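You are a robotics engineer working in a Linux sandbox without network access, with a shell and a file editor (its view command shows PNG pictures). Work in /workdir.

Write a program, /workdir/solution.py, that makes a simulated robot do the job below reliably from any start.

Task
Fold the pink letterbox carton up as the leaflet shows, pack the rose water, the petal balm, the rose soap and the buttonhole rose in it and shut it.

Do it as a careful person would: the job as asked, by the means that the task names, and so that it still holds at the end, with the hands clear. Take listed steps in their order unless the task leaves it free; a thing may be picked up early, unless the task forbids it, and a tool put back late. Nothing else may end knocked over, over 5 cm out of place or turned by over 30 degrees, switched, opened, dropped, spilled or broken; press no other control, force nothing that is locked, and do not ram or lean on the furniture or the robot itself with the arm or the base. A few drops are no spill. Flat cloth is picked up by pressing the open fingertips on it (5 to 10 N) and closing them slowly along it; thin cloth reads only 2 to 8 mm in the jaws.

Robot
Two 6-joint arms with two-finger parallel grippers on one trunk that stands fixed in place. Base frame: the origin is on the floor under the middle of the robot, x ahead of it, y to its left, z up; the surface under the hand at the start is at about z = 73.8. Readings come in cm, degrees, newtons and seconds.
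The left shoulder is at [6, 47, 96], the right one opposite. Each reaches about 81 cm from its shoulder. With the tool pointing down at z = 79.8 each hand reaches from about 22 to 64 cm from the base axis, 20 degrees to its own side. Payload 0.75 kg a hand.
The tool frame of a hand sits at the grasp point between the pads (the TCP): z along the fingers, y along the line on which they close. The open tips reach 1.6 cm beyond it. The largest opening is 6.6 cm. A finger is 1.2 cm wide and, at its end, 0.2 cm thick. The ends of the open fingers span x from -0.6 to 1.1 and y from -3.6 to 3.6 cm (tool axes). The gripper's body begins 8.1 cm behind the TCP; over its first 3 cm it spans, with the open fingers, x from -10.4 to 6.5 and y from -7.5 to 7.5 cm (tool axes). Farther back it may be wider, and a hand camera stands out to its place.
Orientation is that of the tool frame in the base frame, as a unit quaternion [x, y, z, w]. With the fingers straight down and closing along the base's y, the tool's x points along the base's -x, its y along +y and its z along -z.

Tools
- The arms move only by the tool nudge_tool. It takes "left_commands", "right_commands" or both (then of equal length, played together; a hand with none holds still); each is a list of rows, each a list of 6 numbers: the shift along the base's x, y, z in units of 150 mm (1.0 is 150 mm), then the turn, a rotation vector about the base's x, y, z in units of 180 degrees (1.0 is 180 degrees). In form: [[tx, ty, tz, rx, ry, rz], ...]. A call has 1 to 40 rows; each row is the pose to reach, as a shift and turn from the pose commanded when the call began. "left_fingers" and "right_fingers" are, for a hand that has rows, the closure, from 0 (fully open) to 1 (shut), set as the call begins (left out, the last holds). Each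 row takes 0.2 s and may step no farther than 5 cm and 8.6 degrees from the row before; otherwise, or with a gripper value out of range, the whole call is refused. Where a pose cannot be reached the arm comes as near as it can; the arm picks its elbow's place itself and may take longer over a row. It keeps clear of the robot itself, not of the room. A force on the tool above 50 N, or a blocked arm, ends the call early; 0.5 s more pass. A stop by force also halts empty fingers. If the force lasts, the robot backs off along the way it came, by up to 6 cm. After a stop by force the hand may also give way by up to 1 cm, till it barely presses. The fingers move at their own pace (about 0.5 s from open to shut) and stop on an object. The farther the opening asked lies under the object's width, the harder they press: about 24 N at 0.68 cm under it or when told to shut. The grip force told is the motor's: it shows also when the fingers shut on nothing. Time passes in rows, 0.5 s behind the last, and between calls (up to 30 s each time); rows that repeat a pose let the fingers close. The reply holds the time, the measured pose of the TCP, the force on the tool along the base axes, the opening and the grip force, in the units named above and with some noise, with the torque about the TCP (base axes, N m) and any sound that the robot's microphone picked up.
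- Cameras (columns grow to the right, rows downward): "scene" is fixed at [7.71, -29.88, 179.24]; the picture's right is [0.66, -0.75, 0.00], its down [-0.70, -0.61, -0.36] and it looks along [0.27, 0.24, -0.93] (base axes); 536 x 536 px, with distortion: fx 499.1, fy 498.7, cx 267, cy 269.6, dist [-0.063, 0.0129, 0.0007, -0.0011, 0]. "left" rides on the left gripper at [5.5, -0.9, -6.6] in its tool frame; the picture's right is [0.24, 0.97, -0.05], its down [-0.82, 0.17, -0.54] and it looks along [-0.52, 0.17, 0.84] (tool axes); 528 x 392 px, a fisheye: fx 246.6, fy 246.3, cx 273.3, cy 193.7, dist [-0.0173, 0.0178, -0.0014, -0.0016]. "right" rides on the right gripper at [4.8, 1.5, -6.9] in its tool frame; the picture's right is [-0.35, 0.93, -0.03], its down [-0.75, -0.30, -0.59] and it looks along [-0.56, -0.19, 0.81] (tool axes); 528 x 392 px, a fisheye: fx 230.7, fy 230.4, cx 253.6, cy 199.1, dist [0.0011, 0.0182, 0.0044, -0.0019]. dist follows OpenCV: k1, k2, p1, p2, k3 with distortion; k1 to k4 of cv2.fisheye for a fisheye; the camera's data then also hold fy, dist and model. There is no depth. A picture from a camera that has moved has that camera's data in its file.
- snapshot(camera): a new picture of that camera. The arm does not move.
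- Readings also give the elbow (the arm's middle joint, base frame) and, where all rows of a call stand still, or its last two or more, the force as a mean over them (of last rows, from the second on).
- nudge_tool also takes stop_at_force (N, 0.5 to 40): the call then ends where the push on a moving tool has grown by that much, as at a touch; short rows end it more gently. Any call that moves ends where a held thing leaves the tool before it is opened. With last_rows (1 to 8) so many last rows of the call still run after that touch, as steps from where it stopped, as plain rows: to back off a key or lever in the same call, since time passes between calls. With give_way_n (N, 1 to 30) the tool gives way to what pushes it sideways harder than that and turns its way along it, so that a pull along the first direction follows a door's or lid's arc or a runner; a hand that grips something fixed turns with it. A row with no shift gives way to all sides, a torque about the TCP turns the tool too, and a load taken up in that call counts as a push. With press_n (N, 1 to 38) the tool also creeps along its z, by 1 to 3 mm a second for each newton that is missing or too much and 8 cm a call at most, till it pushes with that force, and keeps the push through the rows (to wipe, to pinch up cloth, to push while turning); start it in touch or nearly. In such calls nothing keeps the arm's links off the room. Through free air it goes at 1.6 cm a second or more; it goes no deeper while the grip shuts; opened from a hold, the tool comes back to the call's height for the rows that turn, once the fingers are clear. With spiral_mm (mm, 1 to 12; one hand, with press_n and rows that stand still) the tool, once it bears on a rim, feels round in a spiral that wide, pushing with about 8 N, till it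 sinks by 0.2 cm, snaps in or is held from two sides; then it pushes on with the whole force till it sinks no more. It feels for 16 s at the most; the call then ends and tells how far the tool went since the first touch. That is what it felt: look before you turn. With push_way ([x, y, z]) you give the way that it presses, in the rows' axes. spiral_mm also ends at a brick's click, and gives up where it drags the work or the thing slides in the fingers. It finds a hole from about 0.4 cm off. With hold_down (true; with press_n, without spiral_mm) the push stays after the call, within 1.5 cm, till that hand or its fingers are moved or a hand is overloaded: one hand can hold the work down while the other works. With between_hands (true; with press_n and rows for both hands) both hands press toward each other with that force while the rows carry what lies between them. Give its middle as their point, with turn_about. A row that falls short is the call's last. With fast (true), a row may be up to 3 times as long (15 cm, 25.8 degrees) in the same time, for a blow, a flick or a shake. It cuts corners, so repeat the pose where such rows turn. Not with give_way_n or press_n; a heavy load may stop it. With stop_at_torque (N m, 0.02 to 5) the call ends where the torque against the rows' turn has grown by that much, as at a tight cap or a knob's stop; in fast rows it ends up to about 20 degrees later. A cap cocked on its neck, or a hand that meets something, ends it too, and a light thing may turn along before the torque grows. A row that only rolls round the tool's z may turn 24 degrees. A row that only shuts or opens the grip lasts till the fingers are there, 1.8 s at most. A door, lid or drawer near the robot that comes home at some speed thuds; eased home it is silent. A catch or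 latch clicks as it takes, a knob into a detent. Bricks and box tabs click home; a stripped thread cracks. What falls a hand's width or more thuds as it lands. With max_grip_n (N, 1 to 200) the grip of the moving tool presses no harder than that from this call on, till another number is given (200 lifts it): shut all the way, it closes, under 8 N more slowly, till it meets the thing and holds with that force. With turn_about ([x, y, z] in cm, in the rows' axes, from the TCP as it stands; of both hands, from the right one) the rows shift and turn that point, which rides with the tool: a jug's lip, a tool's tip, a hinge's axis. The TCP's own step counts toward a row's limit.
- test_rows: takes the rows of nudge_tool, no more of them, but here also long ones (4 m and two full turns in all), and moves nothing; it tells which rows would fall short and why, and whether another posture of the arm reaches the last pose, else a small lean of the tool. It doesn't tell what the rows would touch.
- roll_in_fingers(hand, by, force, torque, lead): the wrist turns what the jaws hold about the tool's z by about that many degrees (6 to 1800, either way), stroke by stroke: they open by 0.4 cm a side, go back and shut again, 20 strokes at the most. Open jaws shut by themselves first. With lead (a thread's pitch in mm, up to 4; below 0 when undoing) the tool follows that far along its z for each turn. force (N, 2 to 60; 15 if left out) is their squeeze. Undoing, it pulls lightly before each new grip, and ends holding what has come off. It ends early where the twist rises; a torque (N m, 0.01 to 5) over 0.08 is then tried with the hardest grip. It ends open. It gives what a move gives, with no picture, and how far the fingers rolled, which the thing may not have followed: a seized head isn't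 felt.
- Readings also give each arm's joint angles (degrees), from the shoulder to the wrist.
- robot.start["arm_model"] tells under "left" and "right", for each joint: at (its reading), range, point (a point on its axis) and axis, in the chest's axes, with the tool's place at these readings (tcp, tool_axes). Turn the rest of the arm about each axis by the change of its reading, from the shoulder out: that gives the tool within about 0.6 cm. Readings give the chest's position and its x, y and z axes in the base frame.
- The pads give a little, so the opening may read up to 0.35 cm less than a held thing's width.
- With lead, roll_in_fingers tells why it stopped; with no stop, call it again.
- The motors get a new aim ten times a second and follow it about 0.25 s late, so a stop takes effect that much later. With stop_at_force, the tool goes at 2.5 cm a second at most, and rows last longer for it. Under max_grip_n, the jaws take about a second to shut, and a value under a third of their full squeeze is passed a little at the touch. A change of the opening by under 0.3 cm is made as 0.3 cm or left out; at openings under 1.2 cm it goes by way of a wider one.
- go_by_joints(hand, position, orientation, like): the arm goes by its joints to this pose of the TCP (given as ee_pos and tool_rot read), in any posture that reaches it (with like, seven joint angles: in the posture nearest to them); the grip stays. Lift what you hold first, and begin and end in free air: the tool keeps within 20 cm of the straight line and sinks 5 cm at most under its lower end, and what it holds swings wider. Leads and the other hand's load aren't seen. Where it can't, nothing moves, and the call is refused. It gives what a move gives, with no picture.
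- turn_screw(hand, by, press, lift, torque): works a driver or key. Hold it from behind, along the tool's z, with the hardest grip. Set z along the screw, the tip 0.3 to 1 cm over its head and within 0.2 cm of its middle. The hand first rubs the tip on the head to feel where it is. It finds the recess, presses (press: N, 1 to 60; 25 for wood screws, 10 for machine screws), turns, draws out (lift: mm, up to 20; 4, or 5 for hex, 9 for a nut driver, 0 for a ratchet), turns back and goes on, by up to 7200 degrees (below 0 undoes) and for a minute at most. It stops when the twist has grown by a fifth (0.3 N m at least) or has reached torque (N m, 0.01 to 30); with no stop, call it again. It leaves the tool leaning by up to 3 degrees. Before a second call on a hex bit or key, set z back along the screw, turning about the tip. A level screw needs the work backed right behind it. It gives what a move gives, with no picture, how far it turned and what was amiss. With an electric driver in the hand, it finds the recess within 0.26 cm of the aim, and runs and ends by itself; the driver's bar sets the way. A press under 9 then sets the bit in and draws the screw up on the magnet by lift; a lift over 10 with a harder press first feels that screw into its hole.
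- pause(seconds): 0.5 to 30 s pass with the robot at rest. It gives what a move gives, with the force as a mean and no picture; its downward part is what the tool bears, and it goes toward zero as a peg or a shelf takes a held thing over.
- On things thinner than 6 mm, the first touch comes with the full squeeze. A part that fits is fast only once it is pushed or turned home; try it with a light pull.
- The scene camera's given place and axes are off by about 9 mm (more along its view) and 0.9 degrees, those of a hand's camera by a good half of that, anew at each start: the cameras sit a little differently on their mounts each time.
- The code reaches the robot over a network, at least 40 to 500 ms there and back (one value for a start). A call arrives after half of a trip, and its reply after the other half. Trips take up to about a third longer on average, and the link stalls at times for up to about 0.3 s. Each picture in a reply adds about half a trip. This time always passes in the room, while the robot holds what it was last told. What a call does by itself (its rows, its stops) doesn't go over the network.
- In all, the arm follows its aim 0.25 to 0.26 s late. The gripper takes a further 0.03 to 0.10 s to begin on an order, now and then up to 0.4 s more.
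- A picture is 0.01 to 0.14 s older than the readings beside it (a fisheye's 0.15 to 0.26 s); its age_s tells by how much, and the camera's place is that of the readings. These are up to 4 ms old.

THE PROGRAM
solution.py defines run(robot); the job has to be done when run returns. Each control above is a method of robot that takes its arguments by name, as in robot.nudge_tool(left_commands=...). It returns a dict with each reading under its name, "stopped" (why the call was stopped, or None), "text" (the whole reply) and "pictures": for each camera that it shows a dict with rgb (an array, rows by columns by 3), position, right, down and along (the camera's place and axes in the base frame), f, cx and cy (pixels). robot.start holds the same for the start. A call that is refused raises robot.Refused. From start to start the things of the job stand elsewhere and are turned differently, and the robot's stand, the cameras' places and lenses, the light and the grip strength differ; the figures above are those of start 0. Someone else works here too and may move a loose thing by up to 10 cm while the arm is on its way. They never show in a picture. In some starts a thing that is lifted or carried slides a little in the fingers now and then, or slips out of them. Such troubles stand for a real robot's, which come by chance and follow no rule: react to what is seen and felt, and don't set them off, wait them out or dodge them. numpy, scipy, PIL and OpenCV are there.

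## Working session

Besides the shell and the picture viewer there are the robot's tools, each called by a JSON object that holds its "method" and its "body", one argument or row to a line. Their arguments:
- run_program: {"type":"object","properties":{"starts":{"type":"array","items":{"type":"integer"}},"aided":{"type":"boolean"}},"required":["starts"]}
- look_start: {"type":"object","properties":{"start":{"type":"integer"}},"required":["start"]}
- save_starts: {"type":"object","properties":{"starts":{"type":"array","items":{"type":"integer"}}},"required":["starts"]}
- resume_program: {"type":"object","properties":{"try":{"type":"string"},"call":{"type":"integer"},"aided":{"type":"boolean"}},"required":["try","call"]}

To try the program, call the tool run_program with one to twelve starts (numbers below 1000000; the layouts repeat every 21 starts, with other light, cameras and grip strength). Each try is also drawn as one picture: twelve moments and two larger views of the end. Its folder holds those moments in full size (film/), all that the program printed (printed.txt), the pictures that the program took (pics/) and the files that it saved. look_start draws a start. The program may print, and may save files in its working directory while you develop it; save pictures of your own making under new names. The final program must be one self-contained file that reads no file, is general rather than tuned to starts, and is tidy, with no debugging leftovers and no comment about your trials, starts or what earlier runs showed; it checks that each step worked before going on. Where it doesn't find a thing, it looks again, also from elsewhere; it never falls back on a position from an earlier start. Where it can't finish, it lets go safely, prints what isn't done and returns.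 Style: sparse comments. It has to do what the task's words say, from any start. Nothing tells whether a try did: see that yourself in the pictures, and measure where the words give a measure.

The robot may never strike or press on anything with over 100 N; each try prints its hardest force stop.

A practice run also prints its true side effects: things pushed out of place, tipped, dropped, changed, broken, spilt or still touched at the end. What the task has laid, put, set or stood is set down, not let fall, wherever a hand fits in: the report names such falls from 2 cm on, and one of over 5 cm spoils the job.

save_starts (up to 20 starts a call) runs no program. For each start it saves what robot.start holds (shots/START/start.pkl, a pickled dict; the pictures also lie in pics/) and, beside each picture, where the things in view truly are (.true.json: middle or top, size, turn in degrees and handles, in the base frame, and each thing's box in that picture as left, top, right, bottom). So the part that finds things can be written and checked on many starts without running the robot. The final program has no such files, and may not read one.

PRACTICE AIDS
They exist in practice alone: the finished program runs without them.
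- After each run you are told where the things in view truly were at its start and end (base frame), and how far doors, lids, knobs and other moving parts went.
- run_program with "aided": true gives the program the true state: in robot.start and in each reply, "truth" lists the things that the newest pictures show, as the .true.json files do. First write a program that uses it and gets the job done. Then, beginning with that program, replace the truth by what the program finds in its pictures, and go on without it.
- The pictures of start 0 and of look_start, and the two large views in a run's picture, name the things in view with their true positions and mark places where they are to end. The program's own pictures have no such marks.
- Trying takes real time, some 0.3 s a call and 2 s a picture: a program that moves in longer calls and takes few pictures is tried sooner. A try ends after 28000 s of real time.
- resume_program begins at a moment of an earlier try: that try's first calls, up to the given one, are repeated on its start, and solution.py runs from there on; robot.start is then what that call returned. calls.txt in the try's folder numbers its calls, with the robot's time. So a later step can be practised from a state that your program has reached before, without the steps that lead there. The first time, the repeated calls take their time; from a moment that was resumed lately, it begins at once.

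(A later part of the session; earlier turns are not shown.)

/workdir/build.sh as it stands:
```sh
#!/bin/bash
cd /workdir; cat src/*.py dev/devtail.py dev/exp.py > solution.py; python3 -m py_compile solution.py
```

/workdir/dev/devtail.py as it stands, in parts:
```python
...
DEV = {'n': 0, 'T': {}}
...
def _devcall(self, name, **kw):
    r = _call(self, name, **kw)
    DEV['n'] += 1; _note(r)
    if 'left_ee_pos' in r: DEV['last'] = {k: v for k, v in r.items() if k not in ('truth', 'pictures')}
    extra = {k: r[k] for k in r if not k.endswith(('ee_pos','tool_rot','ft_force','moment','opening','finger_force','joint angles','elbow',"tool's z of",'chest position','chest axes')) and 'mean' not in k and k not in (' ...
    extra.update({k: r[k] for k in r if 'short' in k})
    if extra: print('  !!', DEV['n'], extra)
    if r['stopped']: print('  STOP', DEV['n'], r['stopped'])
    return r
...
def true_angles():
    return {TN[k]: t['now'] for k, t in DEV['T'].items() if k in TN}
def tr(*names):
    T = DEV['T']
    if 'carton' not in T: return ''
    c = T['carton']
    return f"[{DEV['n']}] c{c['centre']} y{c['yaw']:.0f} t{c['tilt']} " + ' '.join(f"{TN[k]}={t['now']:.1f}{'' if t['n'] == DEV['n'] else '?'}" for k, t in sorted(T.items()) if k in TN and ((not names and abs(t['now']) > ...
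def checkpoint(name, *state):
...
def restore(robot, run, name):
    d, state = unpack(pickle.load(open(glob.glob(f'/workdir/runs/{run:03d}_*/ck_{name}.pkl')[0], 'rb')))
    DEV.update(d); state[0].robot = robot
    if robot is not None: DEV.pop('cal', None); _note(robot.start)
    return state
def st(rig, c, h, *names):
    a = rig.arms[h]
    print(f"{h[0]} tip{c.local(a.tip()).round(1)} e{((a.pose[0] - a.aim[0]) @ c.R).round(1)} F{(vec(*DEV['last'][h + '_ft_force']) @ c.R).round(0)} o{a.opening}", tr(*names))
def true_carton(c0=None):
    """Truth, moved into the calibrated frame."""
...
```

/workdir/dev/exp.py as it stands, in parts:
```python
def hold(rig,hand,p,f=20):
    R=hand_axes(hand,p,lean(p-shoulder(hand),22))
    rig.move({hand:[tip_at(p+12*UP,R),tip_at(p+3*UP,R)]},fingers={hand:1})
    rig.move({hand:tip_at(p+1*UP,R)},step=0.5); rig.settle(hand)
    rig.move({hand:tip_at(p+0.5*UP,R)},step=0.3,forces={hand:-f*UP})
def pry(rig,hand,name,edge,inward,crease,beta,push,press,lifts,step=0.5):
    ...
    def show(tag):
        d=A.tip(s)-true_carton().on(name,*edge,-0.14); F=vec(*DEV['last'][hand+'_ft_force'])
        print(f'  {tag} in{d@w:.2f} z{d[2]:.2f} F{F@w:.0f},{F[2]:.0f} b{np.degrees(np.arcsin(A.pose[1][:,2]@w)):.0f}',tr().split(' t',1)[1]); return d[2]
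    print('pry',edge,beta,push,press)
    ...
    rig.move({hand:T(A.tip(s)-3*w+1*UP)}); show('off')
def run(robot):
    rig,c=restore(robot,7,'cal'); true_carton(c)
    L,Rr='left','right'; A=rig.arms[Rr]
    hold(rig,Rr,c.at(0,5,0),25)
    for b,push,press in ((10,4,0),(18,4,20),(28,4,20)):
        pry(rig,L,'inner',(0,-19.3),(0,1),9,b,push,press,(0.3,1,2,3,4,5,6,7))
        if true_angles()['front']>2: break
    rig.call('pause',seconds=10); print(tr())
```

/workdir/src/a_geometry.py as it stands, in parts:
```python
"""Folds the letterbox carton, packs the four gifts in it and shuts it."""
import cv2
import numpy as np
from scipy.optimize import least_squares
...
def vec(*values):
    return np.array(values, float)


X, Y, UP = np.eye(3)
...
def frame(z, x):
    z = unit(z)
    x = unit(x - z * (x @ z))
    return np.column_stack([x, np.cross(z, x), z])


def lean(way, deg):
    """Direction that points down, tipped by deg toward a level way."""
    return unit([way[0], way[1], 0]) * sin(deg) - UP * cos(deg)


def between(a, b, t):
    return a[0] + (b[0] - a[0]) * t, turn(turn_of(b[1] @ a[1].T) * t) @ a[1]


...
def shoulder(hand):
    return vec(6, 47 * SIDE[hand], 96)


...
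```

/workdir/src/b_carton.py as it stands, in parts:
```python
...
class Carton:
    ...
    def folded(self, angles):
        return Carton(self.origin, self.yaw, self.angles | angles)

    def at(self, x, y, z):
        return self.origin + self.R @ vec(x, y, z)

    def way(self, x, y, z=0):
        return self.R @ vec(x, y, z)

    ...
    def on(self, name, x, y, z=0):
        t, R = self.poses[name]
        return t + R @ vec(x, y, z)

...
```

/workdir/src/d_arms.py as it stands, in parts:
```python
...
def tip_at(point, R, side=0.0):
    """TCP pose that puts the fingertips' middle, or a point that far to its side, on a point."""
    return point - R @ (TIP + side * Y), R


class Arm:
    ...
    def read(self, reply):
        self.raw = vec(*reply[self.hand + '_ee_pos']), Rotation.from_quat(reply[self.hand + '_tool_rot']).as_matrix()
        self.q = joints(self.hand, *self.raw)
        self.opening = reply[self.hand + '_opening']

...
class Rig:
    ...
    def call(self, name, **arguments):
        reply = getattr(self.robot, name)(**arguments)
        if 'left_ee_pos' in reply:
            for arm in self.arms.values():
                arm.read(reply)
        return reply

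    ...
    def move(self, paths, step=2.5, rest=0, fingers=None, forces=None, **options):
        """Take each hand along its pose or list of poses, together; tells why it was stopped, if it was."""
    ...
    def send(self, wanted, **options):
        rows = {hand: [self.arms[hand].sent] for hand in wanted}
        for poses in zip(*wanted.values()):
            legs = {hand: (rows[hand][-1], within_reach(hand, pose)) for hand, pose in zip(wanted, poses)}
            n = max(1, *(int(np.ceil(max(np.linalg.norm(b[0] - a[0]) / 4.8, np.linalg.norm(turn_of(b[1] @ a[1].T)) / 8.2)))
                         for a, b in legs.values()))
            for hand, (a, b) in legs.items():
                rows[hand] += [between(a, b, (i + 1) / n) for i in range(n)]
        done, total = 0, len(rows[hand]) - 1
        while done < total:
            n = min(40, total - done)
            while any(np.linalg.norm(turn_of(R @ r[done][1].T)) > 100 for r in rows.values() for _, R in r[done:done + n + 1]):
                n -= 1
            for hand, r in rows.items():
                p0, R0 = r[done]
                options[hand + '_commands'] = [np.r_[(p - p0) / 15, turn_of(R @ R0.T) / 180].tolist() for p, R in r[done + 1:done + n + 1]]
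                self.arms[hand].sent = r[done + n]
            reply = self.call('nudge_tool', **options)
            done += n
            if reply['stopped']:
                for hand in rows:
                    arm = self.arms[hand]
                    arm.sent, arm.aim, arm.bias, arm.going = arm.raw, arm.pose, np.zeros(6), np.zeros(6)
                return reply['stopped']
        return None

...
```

{"method": "resume_program", "body": {
  "try": "007_start14",
  "call": 45,
  "aided": true
}}

```text
start 14: the program ran to its end; ended at 135 s after 32 calls; force stops 0; side effects: giftbox is still touched; picture: runs/018_start14/film.png
truly, at the start (base frame, cm): pink letterbox carton middle [42.5, 0.4, 74.3], turned -178.0 degrees; rose water middle [43.6, 39.8, 75.5], turned 146.0 degrees; pink letterbox carton inside top [42.5, 0.3, 74.5], turned -178.0 degrees; petal balm middle [62.7, 25.8, 75.4], turned -16.0 degrees; rose soap middle [39.6, -45.1, 75.3], turned 66.0 degrees; buttonhole rose middle [39.2, -37.1, 76.2], turned 78.0 degrees; pink letterbox carton right front ear middle [29.3, 10.7, 74.3], turned to -0.0 degrees (shut 90.0, open 0.0); pink letterbox carton front wall middle [42.1, 11.2, 74.3], turned to -0.0 degrees (shut 90.0, open 0.0); pink letterbox carton wall top middle [42.0, 14.2, 74.3], turned to -0.0 degrees (shut 90.0, open 0.0); pink letterbox carton right side middle [29.7, 0.0, 74.3], turned to 0.0 degrees (shut 90.0, open 0.0); pink letterbox carton inner wall middle [41.9, 17.2, 74.3], turned to -0.0 degrees (shut 90.0, open 0.0); pink letterbox carton right back ear middle [30.1, -10.8, 74.3], turned to 0.0 degrees (shut 90.0, open 0.0); pink letterbox carton right lid wing middle [31.5, -21.4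, 74.3], turned to 0.0 degrees (shut 90.0, open 0.0); pink letterbox carton back wall middle [42.9, -10.4, 74.3], turned to -0.0 degrees (shut 90.0, open 0.0); pink letterbox carton lid middle [43.2, -20.7, 74.3], turned to 0.0 degrees (shut 90.0, open 0.0); pink letterbox carton left front ear middle [54.9, 11.6, 74.3], turned to -0.0 degrees (shut 90.0, open 0.0)
truly, at the end (base frame, cm): pink letterbox carton middle [42.7, 0.0, 74.3], turned -179.0 degrees; rose water middle [43.6, 39.8, 75.5], turned 146.0 degrees; pink letterbox carton inside top [42.7, -0.2, 74.5], turned -179.0 degrees; petal balm middle [62.7, 25.8, 75.4], turned -16.0 degrees; rose soap middle [39.6, -45.1, 75.3], turned 66.0 degrees; buttonhole rose middle [39.2, -37.1, 76.2], turned 78.0 degrees; pink letterbox carton back wall middle [42.9, -10.8, 74.3], turned to 0.0 degrees (shut 90.0, open 0.0); pink letterbox carton inner wall middle [42.3, 16.2, 76.9], turned to 5.4 degrees (shut 90.0, open 0.0); pink letterbox carton wall top middle [42.4, 13.7, 75.4], turned to 15.8 degrees (shut 90.0, open 0.0); pink letterbox carton front wall middle [42.4, 10.8, 74.8], turned to 10.0 degrees (shut 90.0, open 0.0); pink letterbox carton right back ear middle [30.1, -11.0, 74.3], turned to 0.0 degrees (shut 90.0, open 0.0); pink letterbox carton right side middle [29.9, -0.3, 74.3], turned to 0.0 degrees (shut 90.0, open 0.0); pink letterbox carton left back ear middle [55.7, -10.5, 74.3], turned to 0.0 degrees (shut 90.0, open 0.0); pink letterbox carton left side middle [55.5, 0.3, 74.3], turned to 0.0 degrees (shut 90.0, open 0.0); pink letterbox carton lid middle [43.1, -21.1, 74.3], turned to -0.0 degrees (shut 90.0, open 0.0); pink letterbox carton right front ear middle [29.6, 10.5, 74.3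], turned to 0.0 degrees (shut 90.0, open 0.0)
truly, parts that move: pink letterbox carton right front ear turns from 90 (shut) to 0 (open) degrees: -0 at the start, -0 to -0 on the way, 0 at the end; pink letterbox carton front wall turns from 90 (shut) to 0 (open) degrees: -0 at the start, -0 to 32.6 on the way, 10 at the end; pink letterbox carton wall top turns from 90 (shut) to 0 (open) degrees: -0 at the start, -0 to 35.3 on the way, 15.8 at the end; pink letterbox carton right side turns from 90 (shut) to 0 (open) degrees: 0 at the start, 0 to 0 on the way, 0 at the end; pink letterbox carton inner wall turns from 90 (shut) to 0 (open) degrees: -0 at the start, -0 to 18.6 on the way, 5.4 at the end; pink letterbox carton right back ear turns from 90 (shut) to 0 (open) degrees: 0 at the start, 0 to 0 on the way, 0 at the end; pink letterbox carton right lid wing turns from 90 (shut) to 0 (open) degrees: 0 at the start, 0 to 0 on the way, 0 at the end; pink letterbox carton back wall turns from 90 (shut) to 0 (open) degrees: -0 at the start, -0 to -0 on the way, 0 at the end
pry (0, -19.3) 10 4 0
  down in-1.02 z-0.21 F1,9 b9 0 
  touch in0.14 z-0.20 F-18,7 b10 0 
  lift0.3 in0.11 z-0.18 F-15,-5 b10 0 front=1.5
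  lift1 in0.14 z-0.17 F-13,-5 b10 0 front=2.6 inner=0.9 top=1.2
  lift2 in0.11 z-0.18 F-16,-4 b10 0 front=2.6 inner=6.8 top=7.0
  lift3 in0.13 z-0.20 F-15,-2 b10 0 front=2.5 inner=14.5 top=14.8
  lift4 in0.09 z-0.20 F-10,-0 b11 0 inner=18.6 top=35.3
  lift5 in3.45 z3.47 F-2,-5 b12 0 front=0.4 inner=3.8 top=14.8
  off in0.88 z4.46 F6,-3 b10 0 front=0.4 inner=3.8 top=14.8
pry (0, -19.3) 18 4 20
  down in-1.12 z-2.09 F-3,9 b17 0 front=0.4 inner=3.8 top=14.8
  touch in0.87 z-2.10 F-7,4 b18 0 inner=4.8 top=15.0
  press in2.04 z-4.64 F-9,17 b19 0 front=6.6 inner=10.0 top=26.1
  lift0.3 in1.16 z-2.73 F-0,-5 b19 0 front=3.6 inner=7.7 top=20.2
  lift1 in1.13 z-2.56 F0,-7 b19 0 front=6.0 inner=7.6 top=20.9
  lift2 in0.85 z-2.05 F-1,-7 b19 0 front=7.7 inner=8.3 top=22.9
  lift3 in0.80 z-1.77 F-2,-8 b19 0 front=10.0 inner=9.4 top=25.3
  lift4 in0.66 z-1.57 F-1,-7 b19 0 front=13.1 inner=10.9 top=28.7
  lift5 in0.58 z-1.51 F-2,-7 b19 0 front=17.5 inner=11.4 top=30.1
  lift6 in0.48 z-1.48 F-2,-7 b19 0 front=24.1 inner=11.6 top=30.6
  lift7 in0.35 z-1.48 F-3,-7 b20 0 front=32.6 inner=11.9 top=31.1
  off in1.91 z4.34 F6,-3 b18 0 front=10.0 inner=5.4 top=15.8
[77] c[42.7, 0.0, 74.3] y-179 t0 front=10.0 inner=5.4 top=15.8
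```

```bash
cd /workdir
python3 - <<'E'
s=open('dev/exp.py').read()
s=s[:s.index('def run')]+'''def run(robot):
    rig,c=restore(robot,7,'cal'); true_carton(c)
    L,Rr='left','right'; A=rig.arms[L]
    hold(rig,Rr,c.at(-8,2,0),20)
    pry(rig,L,'side+',(15.45,0),(-1,0),5.3,10,4,0,(1,2,3,3.8))
    R=A.aim[1]; s=-3.3*np.sign(R[:,1]@c.way(-1,0))
    T=lambda p:tip_at(p,R,s)
    if true_angles()['side+']<5: return
    def P(a,r=4.6): return c.folded({'side+':a}).on('side+',10.15+r,0,-0.14)
    for goal,wait in ((70,0),(90,0),(90,20),(110,0),(130,0),(150,0)):
        c=true_carton(); a=true_angles()['side+']
        rig.move({L:[T(P(a,5.3)+c.way(2,0)-UP*0.7)]+[T(P(b)) for b in np.linspace(a,goal,8)]},step=1)
        if wait: rig.call('pause',seconds=wait)
        print(goal,wait,(vec(*DEV['last']['left_ft_force'])@c.R).round(0),tr(),end=' -> ')
        rig.move({L:[T(P(b)) for b in np.linspace(goal,max(goal-60,30),8)]+[T(P(max(goal-60,30))+c.way(1.5,0))]},step=1); print(tr('side+'))
    rig.call('pause',seconds=30); print(tr())
'''
open('dev/exp.py','w').write(s)
E
./build.sh
```

```text
(no output)
```

{"method": "resume_program", "body": {
  "try": "007_start14",
  "call": 45,
  "aided": true
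}}

```text
start 14: the program ran to its end; ended at 101 s after 13 calls; force stops 0; side effects: giftbox is still touched; picture: runs/019_start14/film.png
truly, at the start (base frame, cm): pink letterbox carton middle [42.5, 0.4, 74.3], turned -178.0 degrees; rose water middle [43.6, 39.8, 75.5], turned 146.0 degrees; pink letterbox carton inside top [42.5, 0.3, 74.5], turned -178.0 degrees; petal balm middle [62.7, 25.8, 75.4], turned -16.0 degrees; rose soap middle [39.6, -45.1, 75.3], turned 66.0 degrees; buttonhole rose middle [39.2, -37.1, 76.2], turned 78.0 degrees; pink letterbox carton right front ear middle [29.3, 10.7, 74.3], turned to -0.0 degrees (shut 90.0, open 0.0); pink letterbox carton front wall middle [42.1, 11.2, 74.3], turned to -0.0 degrees (shut 90.0, open 0.0); pink letterbox carton wall top middle [42.0, 14.2, 74.3], turned to -0.0 degrees (shut 90.0, open 0.0); pink letterbox carton right side middle [29.7, 0.0, 74.3], turned to 0.0 degrees (shut 90.0, open 0.0); pink letterbox carton inner wall middle [41.9, 17.2, 74.3], turned to -0.0 degrees (shut 90.0, open 0.0); pink letterbox carton right back ear middle [30.1, -10.8, 74.3], turned to 0.0 degrees (shut 90.0, open 0.0); pink letterbox carton right lid wing middle [31.5, -21.4, 74.3], turned to 0.0 degrees (shut 90.0, open 0.0); pink letterbox carton back wall middle [42.9, -10.4, 74.3], turned to -0.0 degrees (shut 90.0, open 0.0); pink letterbox carton lid middle [43.2, -20.7, 74.3], turned to 0.0 degrees (shut 90.0, open 0.0); pink letterbox carton left front ear middle [54.9, 11.6, 74.3], turned to -0.0 degrees (shut 90.0, open 0.0)
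truly, at the end (base frame, cm): pink letterbox carton middle [44.9, 0.2, 74.3], turned 178.0 degrees; rose water middle [43.6, 39.8, 75.5], turned 146.0 degrees; pink letterbox carton inside top [44.9, 0.0, 74.5], turned 178.0 degrees; petal balm middle [62.7, 25.8, 75.4], turned -16.0 degrees; rose soap middle [39.6, -45.1, 75.3], turned 66.0 degrees; buttonhole rose middle [39.2, -37.1, 76.2], turned 78.0 degrees; pink letterbox carton right side middle [32.1, 0.7, 74.3], turned to 0.0 degrees (shut 90.0, open 0.0); pink letterbox carton left side middle [57.7, -0.2, 74.3], turned to 0.0 degrees (shut 90.0, open 0.0); pink letterbox carton back wall middle [44.5, -10.6, 74.3], turned to 0.0 degrees (shut 90.0, open 0.0); pink letterbox carton left back ear middle [57.3, -11.0, 74.3], turned to 0.1 degrees (shut 90.0, open 0.0); pink letterbox carton right front ear middle [32.5, 11.4, 74.3], turned to 0.0 degrees (shut 90.0, open 0.0); pink letterbox carton right back ear middle [31.8, -10.1, 74.3], turned to 0.0 degrees (shut 90.0, open 0.0); pink letterbox carton front wall middle [45.3, 11.0, 74.3], turned to 0.1 degrees (shut 90.0, open 0.0); pink letterbox carton left front ear middle [58.1, 10.5, 74.3], turned to 0.0 degrees (shut 90.0, open 0.0); pink letterbox carton wall top middle [45.4, 14.0, 74.3], turned to -0.0 degrees (shut 90.0, open 0.0); pink letterbox carton lid middle [44.2, -20.9, 74.3], turned to -0.0 degrees (shut 90.0, open 0.0)
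truly, parts that move: pink letterbox carton right front ear turns from 90 (shut) to 0 (open) degrees: -0 at the start, -0 to -0 on the way, 0 at the end; pink letterbox carton front wall turns from 90 (shut) to 0 (open) degrees: -0 at the start, -0 to 0.1 on the way, 0.1 at the end; pink letterbox carton wall top turns from 90 (shut) to 0 (open) degrees: -0 at the start, -0 to -0 on the way, -0 at the end; pink letterbox carton right side turns from 90 (shut) to 0 (open) degrees: 0 at the start, 0 to 4 on the way, 0 at the end; pink letterbox carton inner wall turns from 90 (shut) to 0 (open) degrees: -0 at the start, -0 to -0 on the way, -0 at the end; pink letterbox carton right back ear turns from 90 (shut) to 0 (open) degrees: 0 at the start, 0 to 0 on the way, 0 at the end; pink letterbox carton right lid wing turns from 90 (shut) to 0 (open) degrees: 0 at the start, 0 to 0 on the way, 0 at the end; pink letterbox carton back wall turns from 90 (shut) to 0 (open) degrees: -0 at the start, -0 to -0 on the way, 0 at the end
pry (15.45, 0) 10 4 0
  down in-0.74 z-0.08 F1,10 b10 0 
  touch in0.11 z-0.07 F-15,8 b11 0 
  lift1 in0.14 z-0.03 F-11,-7 b11 0 side+=4.0
  lift2 in2.98 z2.11 F-1,-6 b12 0 
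  off in0.44 z3.07 F5,-4 b10 0
```

```bash
cd /workdir; python3 - <<'E'
s=open('dev/exp.py').read()
s=s.replace("tr().split(' t',1)[1]","tr()")
s=s.replace("hold(rig,Rr,c.at(-8,2,0),20)","hold(rig,Rr,c.at(-4,0,0),25); st(rig,c,Rr)")
s=s.replace("5.3,10,4,0,(1,2,3,3.8))","5.3,10,4,0,(0.5,0.8,1.1,1.5,2,3,3.8))\n    if true_angles()['side+']<5: pry(rig,L,'side+',(15.45,0),(-1,0),5.3,12,5,15,(0.5,0.8,1.1,1.5,2,3,3.8))")
open('dev/exp.py','w').write(s)
E
./build.sh
```

```text
(no output)
```

{"method": "resume_program", "body": {
  "try": "007_start14",
  "call": 45,
  "aided": true
}}

```text
start 14: the program ran to its end; ended at 120 s after 29 calls; force stops 1, the hardest at 58 N; side effects: the hand isn't clear of giftbox; picture: runs/020_start14/film.png
truly, at the start (base frame, cm): pink letterbox carton middle [42.5, 0.4, 74.3], turned -178.0 degrees; rose water middle [43.6, 39.8, 75.5], turned 146.0 degrees; pink letterbox carton inside top [42.5, 0.3, 74.5], turned -178.0 degrees; petal balm middle [62.7, 25.8, 75.4], turned -16.0 degrees; rose soap middle [39.6, -45.1, 75.3], turned 66.0 degrees; buttonhole rose middle [39.2, -37.1, 76.2], turned 78.0 degrees; pink letterbox carton right front ear middle [29.3, 10.7, 74.3], turned to -0.0 degrees (shut 90.0, open 0.0); pink letterbox carton front wall middle [42.1, 11.2, 74.3], turned to -0.0 degrees (shut 90.0, open 0.0); pink letterbox carton wall top middle [42.0, 14.2, 74.3], turned to -0.0 degrees (shut 90.0, open 0.0); pink letterbox carton right side middle [29.7, 0.0, 74.3], turned to 0.0 degrees (shut 90.0, open 0.0); pink letterbox carton inner wall middle [41.9, 17.2, 74.3], turned to -0.0 degrees (shut 90.0, open 0.0); pink letterbox carton right back ear middle [30.1, -10.8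, 74.3], turned to 0.0 degrees (shut 90.0, open 0.0); pink letterbox carton right lid wing middle [31.5, -21.4, 74.3], turned to 0.0 degrees (shut 90.0, open 0.0); pink letterbox carton back wall middle [42.9, -10.4, 74.3], turned to -0.0 degrees (shut 90.0, open 0.0); pink letterbox carton lid middle [43.2, -20.7, 74.3], turned to 0.0 degrees (shut 90.0, open 0.0); pink letterbox carton left front ear middle [54.9, 11.6, 74.3], turned to -0.0 degrees (shut 90.0, open 0.0)
truly, at the end (base frame, cm): pink letterbox carton middle [47.9, 0.1, 74.3], turned 174.0 degrees; rose water middle [43.6, 39.8, 75.5], turned 146.0 degrees; pink letterbox carton inside top [47.9, -0.1, 74.5], turned 174.0 degrees; petal balm middle [62.7, 25.8, 75.4], turned -16.0 degrees; rose soap middle [39.6, -45.1, 75.3], turned 66.0 degrees; buttonhole rose middle [39.2, -37.1, 76.2], turned 78.0 degrees; pink letterbox carton right side middle [35.2, 1.5, 74.3], turned to -0.0 degrees (shut 90.0, open 0.0); pink letterbox carton back wall middle [46.8, -10.7, 74.3], turned to -0.0 degrees (shut 90.0, open 0.0); pink letterbox carton right front ear middle [36.4, 12.1, 74.3], turned to 0.0 degrees (shut 90.0, open 0.0); pink letterbox carton front wall middle [49.1, 10.9, 74.3], turned to -0.0 degrees (shut 90.0, open 0.0); pink letterbox carton right back ear middle [34.1, -9.2, 74.3], turned to 0.0 degrees (shut 90.0, open 0.0); pink letterbox carton left side middle [60.7, -1.3, 74.3], turned to 0.0 degrees (shut 90.0, open 0.0); pink letterbox carton wall top middle [49.4, 13.8, 74.3], turned to 0.0 degrees (shut 90.0, open 0.0); pink letterbox carton left back ear middle [59.5, -12.0, 74.3], turned to 0.0 degrees (shut 90.0, open 0.0); pink letterbox carton inner wall middle [49.7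, 16.7, 74.3], turned to 0.0 degrees (shut 90.0, open 0.0); pink letterbox carton left front ear middle [61.8, 9.4, 74.3], turned to 0.0 degrees (shut 90.0, open 0.0)
truly, parts that move: pink letterbox carton right front ear turns from 90 (shut) to 0 (open) degrees: -0 at the start, -0 to -0 on the way, 0 at the end; pink letterbox carton front wall turns from 90 (shut) to 0 (open) degrees: -0 at the start, -0 to -0 on the way, -0 at the end; pink letterbox carton wall top turns from 90 (shut) to 0 (open) degrees: -0 at the start, -0 to -0 on the way, 0 at the end; pink letterbox carton right side turns from 90 (shut) to 0 (open) degrees: 0 at the start, 0 to 3.2 on the way, -0 at the end; pink letterbox carton inner wall turns from 90 (shut) to 0 (open) degrees: -0 at the start, -0 to -0 on the way, 0 at the end; pink letterbox carton right back ear turns from 90 (shut) to 0 (open) degrees: 0 at the start, 0 to 0 on the way, 0 at the end; pink letterbox carton right lid wing turns from 90 (shut) to 0 (open) degrees: 0 at the start, 0 to 0 on the way, 0 at the end; pink letterbox carton back wall turns from 90 (shut) to 0 (open) degrees: -0 at the start, -0 to -0 on the way, -0 at the end
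 arm; short by 0.4 cm and 0.0 degrees)'}
  lift1.5 in0.11 z-0.00 F-13,-2 b11 [59] c[43.7, 0.1, 74.3] y180 t0 side+=3.1
  !! 60 {'left hand out of reach, approached as far as the arm can': 'row 2 (row 2: the arm would meet the other arm; short by 0.5 cm and 0.0 degrees)'}
  lift2 in0.12 z-0.01 F-13,-1 b11 [60] c[43.7, 0.1, 74.3] y180 t0 side+=3.2
  !! 61 {'left hand out of reach, approached as far as the arm can': 'row 1 (row 1: the arm would meet the other arm; short by 0.4 cm and 0.0 degrees)'}
  lift3 in0.12 z-0.01 F-13,-2 b11 [61] c[43.7, 0.1, 74.3] y180 t0 side+=3.2
  !! 62 {'left hand out of reach, approached as far as the arm can': 'row 1 (row 1: the arm would meet the other arm; short by 0.4 cm and 0.0 degrees)'}
  lift3.8 in0.12 z-0.01 F-13,-2 b11 [62] c[43.7, 0.1, 74.3] y180 t0 side+=3.2
  !! 63 {'left hand out of reach, approached as far as the arm can': "row 3 (row 3: the arm would meet the robot's body; short by 1.0 cm and 0.0 degrees)"}
  off in-2.20 z-0.07 F12,16 b12 [63] c[43.7, 0.1, 74.3] y180 t0 
pry (15.45, 0) 12 5 15
  !! 65 {'stops so far': '1, the hardest at 58 N', 'stopped in row 5 (left hand)': 'the force on the tool passed its limit at 58 N (the readings are from after the stop); the commanded pose is now the measured one'}
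  STOP 65 stopped in row 5 (left hand): the force on the tool passed its limit at 58 N (the readings are from after the stop); the commanded pose is now the measured one
  !! 66 {'stops so far': '1, the hardest at 58 N'}
  down in-1.75 z-0.06 F-11,14 b11 [66] c[43.6, 0.1, 74.3] y180 t0 
  !! 67 {'stops so far': '1, the hardest at 58 N'}
  touch in-0.00 z-0.04 F-9,9 b14 [67] c[45.8, 0.1, 74.3] y177 t0 
  !! 68 {'stops so far': '1, the hardest at 58 N'}
  press in0.03 z-0.10 F-23,17 b16 [68] c[47.2, 0.1, 74.3] y175 t0 
  !! 69 {'stops so far': '1, the hardest at 58 N'}
  lift0.5 in-0.08 z0.08 F-22,2 b14 [69] c[47.9, 0.1, 74.3] y174 t0 
  !! 70 {'stops so far': '1, the hardest at 58 N'}
  lift0.8 in-0.01 z0.25 F-18,-4 b14 [70] c[47.9, 0.1, 74.3] y174 t0 
  !! 71 {'stops so far': '1, the hardest at 58 N'}
  lift1.1 in0.04 z0.37 F-21,-9 b13 [71] c[47.9, 0.1, 74.3] y174 t0 
  !! 72 {'stops so far': '1, the hardest at 58 N'}
  lift1.5 in0.06 z0.45 F-19,-9 b13 [72] c[47.9, 0.1, 74.3] y174 t0 
  !! 73 {'stops so far': '1, the hardest at 58 N'}
  lift2 in0.06 z0.60 F-21,-11 b13 [73] c[47.9, 0.1, 74.3] y174 t0 
  !! 74 {'stops so far': '1, the hardest at 58 N'}
  off in-2.97 z1.11 F6,-4 b12 [74] c[47.9, 0.1, 74.3] y174 t0
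```

```bash
cd /workdir; python3 - <<'E'
s=open('src/d_arms.py').read()
s=s.replace("""            done += n
            if reply['stopped']:
                for hand in rows:
                    arm = self.arms[hand]
                    arm.sent, arm.aim, arm.bias, arm.going = arm.raw, arm.pose, np.zeros(6), np.zeros(6)
                return reply['stopped']
""","""            short = re.search(r'\\(row (\\d+): (.*?); short by ([\\d.]+) cm', ' '.join(str(v) for k, v in reply.items() if 'out of reach' in k))
            if reply['stopped'] or short:
                for hand, r in rows.items():
                    arm = self.arms[hand]
                    arm.sent, arm.aim, arm.bias, arm.going = arm.raw, arm.pose, np.zeros(6), np.zeros(6)
                    if not reply['stopped']:
                        a, b = r[done + int(short[1]) - 1], r[done + int(short[1])]
                        missing = float(short[3]) * any(k.startswith(hand + ' hand out') for k in reply)
                        arm.sent = between(b, a, min(1, missing / (np.linalg.norm(b[0] - a[0]) + 1e-6)))
                return reply['stopped'] or short[2]
            done += n
""")
open('src/d_arms.py','w').write(s)
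s=open('src/a_geometry.py').read()
s=s.replace("import cv2\n","import re\n\nimport cv2\n",1)
open('src/a_geometry.py','w').write(s)
s=open('dev/devtail.py').read()
s=s.replace("'pictures', 'taken')","'pictures', 'taken', 'stops so far')")
open('dev/devtail.py','w').write(s)
s=open('dev/exp.py').read()
s=s.replace("tr()); return d[2]","tr()) if tag in ('touch','off') else 0; return d[2]")
s=s[:s.index('def run')]+'''def run(robot):
    rig,c=restore(robot,7,'cal'); true_carton(c)
    L,Rr='left','right'; A=rig.arms[L]
    hold(rig,Rr,c.at(0,12,0),25)
    pry(rig,L,'inner',(0,-19.3),(0,1),9,10,4,0,(1,2,3,4))
    c=true_carton(); w=c.way(0,1); x=A.aim[1][:,0]
    def T(p,b):
        R=frame(lean(w,b),x); return tip_at(p,R,-3.3*np.sign(R[:,1]@w))
    def P(a,r=4.6): return c.folded({'front':a}).on('front',0,-8.15-r,-0.14)
    rig.move({L:[T(c.at(0,-21,0.4),35),T(c.at(0,-18,0.4),35),T(c.at(0,-17,3),35),T(c.at(0,-15,6),35),T(c.at(0,-12.5,8),35)]},step=1); print(tr())
    rig.move({L:[T(c.at(0,-18,8),30)]},step=1); print(tr())
    for goal,wait in ((70,0),(90,0),(90,20),(110,0),(130,0),(150,0)):
        c=true_carton(); a=true_angles()['front']
        rig.move({L:[T(P(a,5.3)-3*w,30)]+[T(P(b),np.clip(100-b,10,30)) for b in np.linspace(a,goal,8)]},step=1)
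        if wait: rig.call('pause',seconds=wait)
        print(goal,wait,(vec(*DEV['last']['left_ft_force'])@c.R).round(0),tr(),end=' -> ')
        rig.move({L:[T(P(b),30) for b in np.linspace(goal,max(goal-60,30),8)]+[T(P(max(goal-60,30))-3*w,30)]},step=1); print(tr('front'))
    rig.call('pause',seconds=30); print(tr())
'''
open('dev/exp.py','w').write(s)
E
./build.sh
```

```text
(no output)
```

{"method": "resume_program", "body": {
  "try": "007_start14",
  "call": 45,
  "aided": true
}}

```text
start 14: the program ran to its end; ended at 211 s after 31 calls; force stops 0; side effects: giftbox back is still touched; picture: runs/021_start14/film.png
truly, at the start (base frame, cm): pink letterbox carton middle [42.5, 0.4, 74.3], turned -178.0 degrees; rose water middle [43.6, 39.8, 75.5], turned 146.0 degrees; pink letterbox carton inside top [42.5, 0.3, 74.5], turned -178.0 degrees; petal balm middle [62.7, 25.8, 75.4], turned -16.0 degrees; rose soap middle [39.6, -45.1, 75.3], turned 66.0 degrees; buttonhole rose middle [39.2, -37.1, 76.2], turned 78.0 degrees; pink letterbox carton right front ear middle [29.3, 10.7, 74.3], turned to -0.0 degrees (shut 90.0, open 0.0); pink letterbox carton front wall middle [42.1, 11.2, 74.3], turned to -0.0 degrees (shut 90.0, open 0.0); pink letterbox carton wall top middle [42.0, 14.2, 74.3], turned to -0.0 degrees (shut 90.0, open 0.0); pink letterbox carton right side middle [29.7, 0.0, 74.3], turned to 0.0 degrees (shut 90.0, open 0.0); pink letterbox carton inner wall middle [41.9, 17.2, 74.3], turned to -0.0 degrees (shut 90.0, open 0.0); pink letterbox carton right back ear middle [30.1, -10.8, 74.3], turned to 0.0 degrees (shut 90.0, open 0.0); pink letterbox carton right lid wing middle [31.5, -21.4, 74.3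], turned to 0.0 degrees (shut 90.0, open 0.0); pink letterbox carton back wall middle [42.9, -10.4, 74.3], turned to -0.0 degrees (shut 90.0, open 0.0); pink letterbox carton lid middle [43.2, -20.7, 74.3], turned to 0.0 degrees (shut 90.0, open 0.0); pink letterbox carton left front ear middle [54.9, 11.6, 74.3], turned to -0.0 degrees (shut 90.0, open 0.0)
truly, at the end (base frame, cm): pink letterbox carton middle [42.7, 0.0, 74.4], turned -179.0 degrees; rose water middle [43.6, 39.8, 75.5], turned 146.0 degrees; pink letterbox carton inside top [42.7, -0.2, 74.6], turned -179.0 degrees; petal balm middle [62.7, 25.8, 75.4], turned -16.0 degrees; rose soap middle [39.6, -45.1, 75.3], turned 66.0 degrees; buttonhole rose middle [39.2, -37.1, 76.2], turned 78.0 degrees; pink letterbox carton back wall middle [42.9, -10.9, 74.3], turned to 0.5 degrees (shut 90.0, open 0.0); pink letterbox carton front wall middle [42.5, 10.8, 74.4], turned to -1.8 degrees (shut 90.0, open 0.0); pink letterbox carton lid middle [43.1, -21.2, 74.4], turned to 0.5 degrees (shut 90.0, open 0.0); pink letterbox carton wall top middle [42.4, 13.8, 74.4], turned to 9.9 degrees (shut 90.0, open 0.0); pink letterbox carton inner wall middle [42.4, 16.7, 74.9], turned to 1.4 degrees (shut 90.0, open 0.0); pink letterbox carton right back ear middle [30.1, -11.0, 74.5], turned to 2.8 degrees (shut 90.0, open 0.0); pink letterbox carton left back ear middle [55.7, -10.5, 74.5], turned to 2.8 degrees (shut 90.0, open 0.0); pink letterbox carton right lid wing middle [31.4, -21.7, 74.4], turned to 0.0 degrees (shut 90.0, open 0.0); pink letterbox carton left front ear middle [55.3, 11.0, 74.5], turned to -0.2 degrees (shut 90.0, open 0.0); pink letterbox carton left lid wing middle [54.8, -21.3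, 74.4], turned to 0.0 degrees (shut 90.0, open 0.0)
truly, parts that move: pink letterbox carton right front ear turns from 90 (shut) to 0 (open) degrees: -0 at the start, -0.2 to -0 on the way, -0.2 at the end; pink letterbox carton front wall turns from 90 (shut) to 0 (open) degrees: -0 at the start, -1.8 to 10 on the way, -1.8 at the end; pink letterbox carton wall top turns from 90 (shut) to 0 (open) degrees: -0 at the start, -0 to 36.2 on the way, 9.9 at the end; pink letterbox carton right side turns from 90 (shut) to 0 (open) degrees: 0 at the start, 0 to 0 on the way, -0 at the end; pink letterbox carton inner wall turns from 90 (shut) to 0 (open) degrees: -0 at the start, -0 to 16.9 on the way, 1.4 at the end; pink letterbox carton right back ear turns from 90 (shut) to 0 (open) degrees: 0 at the start, 0 to 16.6 on the way, 2.8 at the end; pink letterbox carton right lid wing turns from 90 (shut) to 0 (open) degrees: 0 at the start, 0 to 0 on the way, 0 at the end; pink letterbox carton back wall turns from 90 (shut) to 0 (open) degrees: -0 at the start, -0.1 to 17.6 on the way, 0.5 at the end
pry (0, -19.3) 10 4 0
  touch in0.14 z-0.18 F-18,5 b10 [55] c[42.4, 0.3, 74.3] y-178 t0 lid=0.3
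  off in-0.44 z4.22 F7,-4 b10 [60] c[42.5, 0.0, 74.3] y-178 t0 front=0.5 inner=1.6 back ear-=0.7 lid=0.4 back ear+=0.7 top=12.3
[61] c[42.5, -0.4, 76.8] y-178 t18 back=17.6 front=10.0 inner=6.6 back ear-=16.6 lid=0.6 back ear+=16.6 top=21.1
[62] c[42.5, 0.0, 74.4] y-178 t1 back=0.5 front=-1.1 inner=3.7 back ear-=2.8 lid=0.5 back ear+=2.8 top=13.8
70 0 [ 7. -7.  2.] [63] c[42.5, 0.0, 74.4] y-178 t0 back=0.4 front=-1.7 inner=1.4 back ear-=2.8 lid=0.5 back ear+=2.8 top=10.2 -> [64] c[42.5, 0.0, 74.4] y-178 t0 front=-1.7
90 0 [ 8. -8.  1.] [65] c[42.6, 0.0, 74.4] y-178 t1 back=0.5 front=-1.8 inner=1.4 back ear-=2.8 lid=0.5 back ear+=2.8 top=10.1 -> [66] c[42.6, 0.0, 74.4] y-178 t1 front=-1.8
90 20 [ 7. -9.  1.] [68] c[42.6, 0.0, 74.4] y-179 t1 back=0.5 front=-1.8 inner=1.4 back ear-=2.8 lid=0.5 back ear+=2.8 top=10.0 -> [69] c[42.6, 0.0, 74.4] y-179 t1 front=-1.8
110 0 [  8. -10.   1.] [70] c[42.6, 0.0, 74.4] y-179 t1 back=0.5 front=-1.7 inner=1.4 back ear-=2.8 lid=0.5 back ear+=2.8 top=10.0 -> [71] c[42.6, 0.0, 74.4] y-179 t1 front=-1.7
130 0 [  9. -11.   0.] [72] c[42.7, 0.0, 74.4] y-179 t1 back=0.5 front=-1.8 inner=1.4? back ear-=2.8 lid=0.5 back ear+=2.8 top=9.9 -> [73] c[42.7, 0.0, 74.4] y-179 t1 front=-1.8
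150 0 [ 10. -11.   2.] [74] c[42.7, -0.1, 74.4] y-179 t1 back=0.5 front=-1.8 inner=1.4? back ear-=2.8 lid=0.5 back ear+=2.8 top=9.9 -> [75] c[42.7, -0.1, 74.4] y-179 t1 front=-1.8
[76] c[42.7, 0.0, 74.4] y-179 t1 back=0.5 front=-1.8 inner=1.4 back ear-=2.8 lid=0.5 back ear+=2.8 top=9.9
```

```bash
cd /workdir; python3 - <<'E'
s=open('dev/exp.py').read()
s=s.replace("hold(rig,Rr,c.at(0,12,0),25)","hold(rig,Rr,c.at(0,7,0),25)").replace("lean(p-shoulder(hand),22)","lean(p-shoulder(hand),30)")
s=s.replace("    for goal,wait in","    checkpoint('up',rig,c)\n    for goal,wait in").replace("[T(P(a,5.3)-3*w,30)]+","[T(P(a,5.3)-7*w,30)]+")
open('dev/exp.py','w').write(s)
s=open('dev/devtail.py').read()
s=s.replace("abs(t['now']) > 0.25","abs(t['now']) > 1.5")
open('dev/devtail.py','w').write(s)
E
./build.sh
```

```text
(no output)
```

{"method": "resume_program", "body": {
  "try": "007_start14",
  "call": 45,
  "aided": true
}}

```text
start 14: the program ran to its end; ended at 208 s after 30 calls; force stops 0; side effects: giftbox is still touched; picture: runs/022_start14/film.png
truly, at the start (base frame, cm): pink letterbox carton middle [42.5, 0.4, 74.3], turned -178.0 degrees; rose water middle [43.6, 39.8, 75.5], turned 146.0 degrees; pink letterbox carton inside top [42.5, 0.3, 74.5], turned -178.0 degrees; petal balm middle [62.7, 25.8, 75.4], turned -16.0 degrees; rose soap middle [39.6, -45.1, 75.3], turned 66.0 degrees; buttonhole rose middle [39.2, -37.1, 76.2], turned 78.0 degrees; pink letterbox carton right front ear middle [29.3, 10.7, 74.3], turned to -0.0 degrees (shut 90.0, open 0.0); pink letterbox carton front wall middle [42.1, 11.2, 74.3], turned to -0.0 degrees (shut 90.0, open 0.0); pink letterbox carton wall top middle [42.0, 14.2,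 74.3], turned to -0.0 degrees (shut 90.0, open 0.0); pink letterbox carton right side middle [29.7, 0.0, 74.3], turned to 0.0 degrees (shut 90.0, open 0.0); pink letterbox carton inner wall middle [41.9, 17.2, 74.3], turned to -0.0 degrees (shut 90.0, open 0.0); pink letterbox carton right back ear middle [30.1, -10.8, 74.3], turned to 0.0 degrees (shut 90.0, open 0.0); pink letterbox carton right lid wing middle [31.5, -21.4, 74.3], turned to 0.0 degrees (shut 90.0, open 0.0); pink letterbox carton back wall middle [42.9, -10.4, 74.3], turned to -0.0 degrees (shut 90.0, open 0.0); pink letterbox carton lid middle [43.2, -20.7, 74.3], turned to 0.0 degrees (shut 90.0, open 0.0); pink letterbox carton left front ear middle [54.9, 11.6, 74.3], turned to -0.0 degrees (shut 90.0, open 0.0)
truly, at the end (base frame, cm): pink letterbox carton middle [42.5, -0.3, 74.3], turned -179.0 degrees; rose water middle [43.6, 39.8, 75.5], turned 146.0 degrees; pink letterbox carton inside top [42.5, -0.4, 74.5], turned -179.0 degrees; petal balm middle [62.7, 25.8, 75.4], turned -16.0 degrees; rose soap middle [39.6, -45.1, 75.3], turned 66.0 degrees; buttonhole rose middle [39.2, -37.1, 76.2], turned 78.0 degrees; pink letterbox carton inner wall middle [42.4, 9.9, 82.7], turned to 2.5 degrees (shut 90.0, open 0.0); pink letterbox carton wall top middle [42.4, 9.5, 79.8], turned to 7.6 degrees (shut 90.0, open 0.0); pink letterbox carton back wall middle [42.6, -11.1, 74.3], turned to 0.2 degrees (shut 90.0, open 0.0); pink letterbox carton front wall middle [42.4, 8.7, 76.9], turned to 73.0 degrees (shut 90.0, open 0.0); pink letterbox carton right back ear middle [29.8, -11.2, 74.4], turned to 1.0 degrees (shut 90.0, open 0.0); pink letterbox carton lid middle [42.8, -21.4, 74.3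], turned to -0.2 degrees (shut 90.0, open 0.0); pink letterbox carton left back ear middle [55.4, -10.9, 74.4], turned to 1.0 degrees (shut 90.0, open 0.0); pink letterbox carton left front ear middle [55.2, 10.6, 74.3], turned to -0.0 degrees (shut 90.0, open 0.0); pink letterbox carton right side middle [29.7, -0.4, 74.3], turned to 0.0 degrees (shut 90.0, open 0.0); pink letterbox carton left side middle [55.3, -0.1, 74.3], turned to 0.0 degrees (shut 90.0, open 0.0)
truly, parts that move: pink letterbox carton right front ear turns from 90 (shut) to 0 (open) degrees: -0 at the start, -0 to -0 on the way, -0 at the end; pink letterbox carton front wall turns from 90 (shut) to 0 (open) degrees: -0 at the start, -0 to 133.7 on the way, 73 at the end; pink letterbox carton wall top turns from 90 (shut) to 0 (open) degrees: -0 at the start, -0 to 35.2 on the way, 7.6 at the end; pink letterbox carton right side turns from 90 (shut) to 0 (open) degrees: 0 at the start, 0 to 0 on the way, 0 at the end; pink letterbox carton inner wall turns from 90 (shut) to 0 (open) degrees: -0 at the start, -0 to 17.9 on the way, 2.5 at the end; pink letterbox carton right back ear turns from 90 (shut) to 0 (open) degrees: 0 at the start, 0 to 1 on the way, 1 at the end; pink letterbox carton right lid wing turns from 90 (shut) to 0 (open) degrees: 0 at the start, 0 to 0 on the way, 0 at the end; pink letterbox carton back wall turns from 90 (shut) to 0 (open) degrees: -0 at the start, -0 to 0.6 on the way, 0.2 at the end
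pry (0, -19.3) 10 4 0
  touch in0.10 z-0.19 F-16,8 b10 [54] c[42.2, 0.2, 74.3] y-178 t0 
  off in-0.66 z4.02 F6,-4 b10 [59] c[42.4, -0.1, 74.3] y-179 t0 inner=2.7 top=11.8
[60] c[42.4, -0.1, 74.4] y-179 t0 front=42.4 inner=11.7 top=27.4
[61] c[42.4, -0.1, 74.3] y-179 t0 front=15.6 inner=4.6 top=13.4
CHECKPOINT up call 61
70 0 [  8. -10.   2.] [62] c[42.4, -0.1, 74.4] y-179 t1 front=59.0 inner=5.2 top=14.5 -> [63] c[42.4, -0.1, 74.3] y-179 t0 front=26.5
90 0 [  8. -12.   2.] [64] c[42.4, -0.1, 74.3] y-179 t0 front=84.6 inner=5.3 top=14.5 -> [65] c[42.4, -0.1, 74.3] y-179 t0 front=40.6
90 20 [  8. -12.   2.] [67] c[42.4, -0.1, 74.3] y-179 t0 front=86.2 inner=5.2 top=14.3 -> [68] c[42.4, -0.1, 74.3] y-179 t0 front=48.8
110 0 [  8. -12.   2.] [69] c[42.4, -0.1, 74.3] y-179 t0 front=108.4 inner=5.1 top=14.1 -> [70] c[42.4, -0.1, 74.3] y-179 t0 front=55.2
130 0 [ 11. -18.   5.] [71] c[42.4, -0.1, 74.3] y-179 t0 front=125.3 inner=4.9 top=13.9 -> [72] c[42.4, -0.1, 74.3] y-179 t0 front=65.6
150 0 [ 11. -27.  12.] [73] c[42.5, -0.3, 74.3] y-179 t0 front=133.7 inner=2.6 top=10.1 -> [74] c[42.5, -0.3, 74.3] y-179 t0 front=73.0
[75] c[42.5, -0.3, 74.3] y-179 t0 front=73.0 inner=2.5 top=7.6
```

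```bash
cd /workdir; python3 - <<'E'
s=open('dev/exp.py').read()
s=s[:s.index('def run')]+'''def run(robot):
    rig,c=restore(robot,22,'up')
    L,Rr='left','right'; A=rig.arms[L]
    c=true_carton(); w=c.way(0,1); x=A.aim[1][:,0]
    def T(p,b):
        R=frame(lean(w,b),x); return tip_at(p,R,-3.3*np.sign(R[:,1]@w))
    def P(a,r=4.6): return c.folded({'front':a}).on('front',0,-8.15-r,-0.14)
    for goal,wait in ((122,0),(122,0),(122,0),(122,5),(122,10),(122,20),(122,30),(122,60),(122,120),(122,240)):
        c=true_carton(); a=true_angles()['front']; t0=time.time()
        rig.move({L:[T(P(a,5.3)-7*w,30)]+[T(P(b),np.clip(100-b,10,30)) for b in np.linspace(a,goal,8)]},step=1.5)
        for k in range(-(-wait//30)): rig.call('pause',seconds=min(30,wait))
        print(goal,wait,(vec(*DEV['last']['left_ft_force'])@c.R).round(0),true_angles()['front'],end=' -> ')
        rig.move({L:[T(P(b),30) for b in np.linspace(goal,max(goal-70,30),8)]+[T(P(max(goal-70,30))-3*w,30)]},step=1.5); print(tr('front'),round(time.time()-t0))
    for k in range(4): rig.call('pause',seconds=30); print(tr())
'''
open('dev/exp.py','w').write(s)
E
./build.sh
```

```text
(no output)
```

{"method": "resume_program", "body": {
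  "try": "022_start14",
  "call": 61,
  "aided": true
}}

```text
start 14: the program ran to its end; ended at 800 s after 42 calls; force stops 0; side effects: giftbox is still touched; picture: runs/023_start14/film.png
truly, at the start (base frame, cm): pink letterbox carton middle [42.5, 0.4, 74.3], turned -178.0 degrees; rose water middle [43.6, 39.8, 75.5], turned 146.0 degrees; pink letterbox carton inside top [42.5, 0.3, 74.5], turned -178.0 degrees; petal balm middle [62.7, 25.8, 75.4], turned -16.0 degrees; rose soap middle [39.6, -45.1, 75.3], turned 66.0 degrees; buttonhole rose middle [39.2, -37.1, 76.2], turned 78.0 degrees; pink letterbox carton right front ear middle [29.3, 10.7, 74.3], turned to -0.0 degrees (shut 90.0, open 0.0); pink letterbox carton front wall middle [42.1, 11.2, 74.3], turned to -0.0 degrees (shut 90.0, open 0.0); pink letterbox carton wall top middle [42.0, 14.2, 74.3], turned to -0.0 degrees (shut 90.0, open 0.0); pink letterbox carton right side middle [29.7, 0.0, 74.3], turned to 0.0 degrees (shut 90.0, open 0.0); pink letterbox carton inner wall middle [41.9, 17.2, 74.3], turned to -0.0 degrees (shut 90.0, open 0.0); pink letterbox carton right back ear middle [30.1, -10.8, 74.3], turned to 0.0 degrees (shut 90.0, open 0.0); pink letterbox carton right lid wing middle [31.5, -21.4, 74.3], turned to 0.0 degrees (shut 90.0, open 0.0); pink letterbox carton back wall middle [42.9, -10.4, 74.3], turned to -0.0 degrees (shut 90.0, open 0.0); pink letterbox carton lid middle [43.2, -20.7, 74.3], turned to 0.0 degrees (shut 90.0, open 0.0); pink letterbox carton left front ear middle [54.9, 11.6, 74.3], turned to -0.0 degrees (shut 90.0, open 0.0)
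truly, at the end (base frame, cm): pink letterbox carton middle [42.3, -0.1, 74.3], turned -179.0 degrees; rose water middle [43.6, 39.8, 75.5], turned 146.0 degrees; pink letterbox carton inside top [42.3, -0.3, 74.5], turned -179.0 degrees; petal balm middle [62.7, 25.8, 75.4], turned -16.0 degrees; rose soap middle [39.6, -45.1, 75.3], turned 66.0 degrees; buttonhole rose middle [39.2, -37.1, 76.2], turned 78.0 degrees; pink letterbox carton inner wall middle [42.1, 10.2, 82.6], turned to 3.9 degrees (shut 90.0, open 0.0); pink letterbox carton wall top middle [42.1, 10.0, 79.7], turned to 12.1 degrees (shut 90.0, open 0.0); pink letterbox carton back wall middle [42.4, -10.9, 74.3], turned to 0.0 degrees (shut 90.0, open 0.0); pink letterbox carton front wall middle [42.1, 9.0, 76.8], turned to 69.4 degrees (shut 90.0, open 0.0); pink letterbox carton right back ear middle [29.6, -11.1, 74.4], turned to 1.1 degrees (shut 90.0, open 0.0); pink letterbox carton lid middle [42.6, -21.2, 74.3], turned to -0.0 degrees (shut 90.0, open 0.0); pink letterbox carton left back ear middle [55.2, -10.7, 74.4], turned to 1.1 degrees (shut 90.0, open 0.0); pink letterbox carton left front ear middle [54.9, 10.8, 74.3], turned to -0.0 degrees (shut 90.0, open 0.0); pink letterbox carton right side middle [29.5, -0.3, 74.3], turned to 0.0 degrees (shut 90.0, open 0.0); pink letterbox carton right front ear middle [29.3, 10.4, 74.3], turned to -0.0 degrees (shut 90.0, open 0.0)
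truly, parts that move: pink letterbox carton right front ear turns from 90 (shut) to 0 (open) degrees: -0 at the start, -0 to -0 on the way, -0 at the end; pink letterbox carton front wall turns from 90 (shut) to 0 (open) degrees: -0 at the start, -0 to 122.6 on the way, 69.4 at the end; pink letterbox carton wall top turns from 90 (shut) to 0 (open) degrees: -0 at the start, -0 to 35.2 on the way, 12.1 at the end; pink letterbox carton right side turns from 90 (shut) to 0 (open) degrees: 0 at the start, 0 to 0 on the way, 0 at the end; pink letterbox carton inner wall turns from 90 (shut) to 0 (open) degrees: -0 at the start, -0 to 17.9 on the way, 3.9 at the end; pink letterbox carton right back ear turns from 90 (shut) to 0 (open) degrees: 0 at the start, 0 to 1.4 on the way, 1.1 at the end; pink letterbox carton right lid wing turns from 90 (shut) to 0 (open) degrees: 0 at the start, 0 to 0 on the way, 0 at the end; pink letterbox carton back wall turns from 90 (shut) to 0 (open) degrees: -0 at the start, -0 to 0.5 on the way, 0 at the end
122 0 [  8. -13.   3.] 119.5 -> [63] c[42.4, -0.1, 74.3] y-179 t0 front=61.7 11
122 0 [  8. -12.   3.] 121.0 -> [65] c[42.4, -0.1, 74.3] y-179 t0 front=64.9 10
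122 0 [  8. -12.   2.] 121.8 -> [67] c[42.4, -0.1, 74.3] y-179 t0 front=66.8 10
122 5 [  9. -12.   3.] 122.3 -> [70] c[42.4, -0.1, 74.3] y-179 t0 front=69.6 16
122 10 [  9. -12.   2.] 122.6 -> [73] c[42.4, -0.1, 74.3] y-179 t0 front=69.6 22
122 20 [  9. -11.   3.] 121.9 -> [76] c[42.4, -0.1, 74.3] y-179 t0 front=69.3 34
122 30 [  9. -13.   3.] 121.8 -> [79] c[42.3, -0.1, 74.3] y-179 t0 front=69.5 47
122 60 [  9. -12.   2.] 121.8 -> [83] c[42.3, -0.1, 74.3] y-179 t0 front=69.7 82
122 120 [  8. -12.   3.] 121.8 -> [89] c[42.3, -0.1, 74.3] y-179 t0 front=69.6 159
122 240 [  8. -11.   3.] 122.0 -> [99] c[42.3, -0.1, 74.3] y-179 t0 front=69.7 330
[100] c[42.3, -0.1, 74.3] y-179 t0 front=69.4 inner=3.9 top=12.1
[101] c[42.3, -0.1, 74.3] y-179 t0 front=69.4 inner=3.9 top=12.1
[102] c[42.3, -0.1, 74.3] y-179 t0 front=69.4 inner=3.9 top=12.1
[103] c[42.3, -0.1, 74.3] y-179 t0 front=69.4 inner=3.9 top=12.1
```

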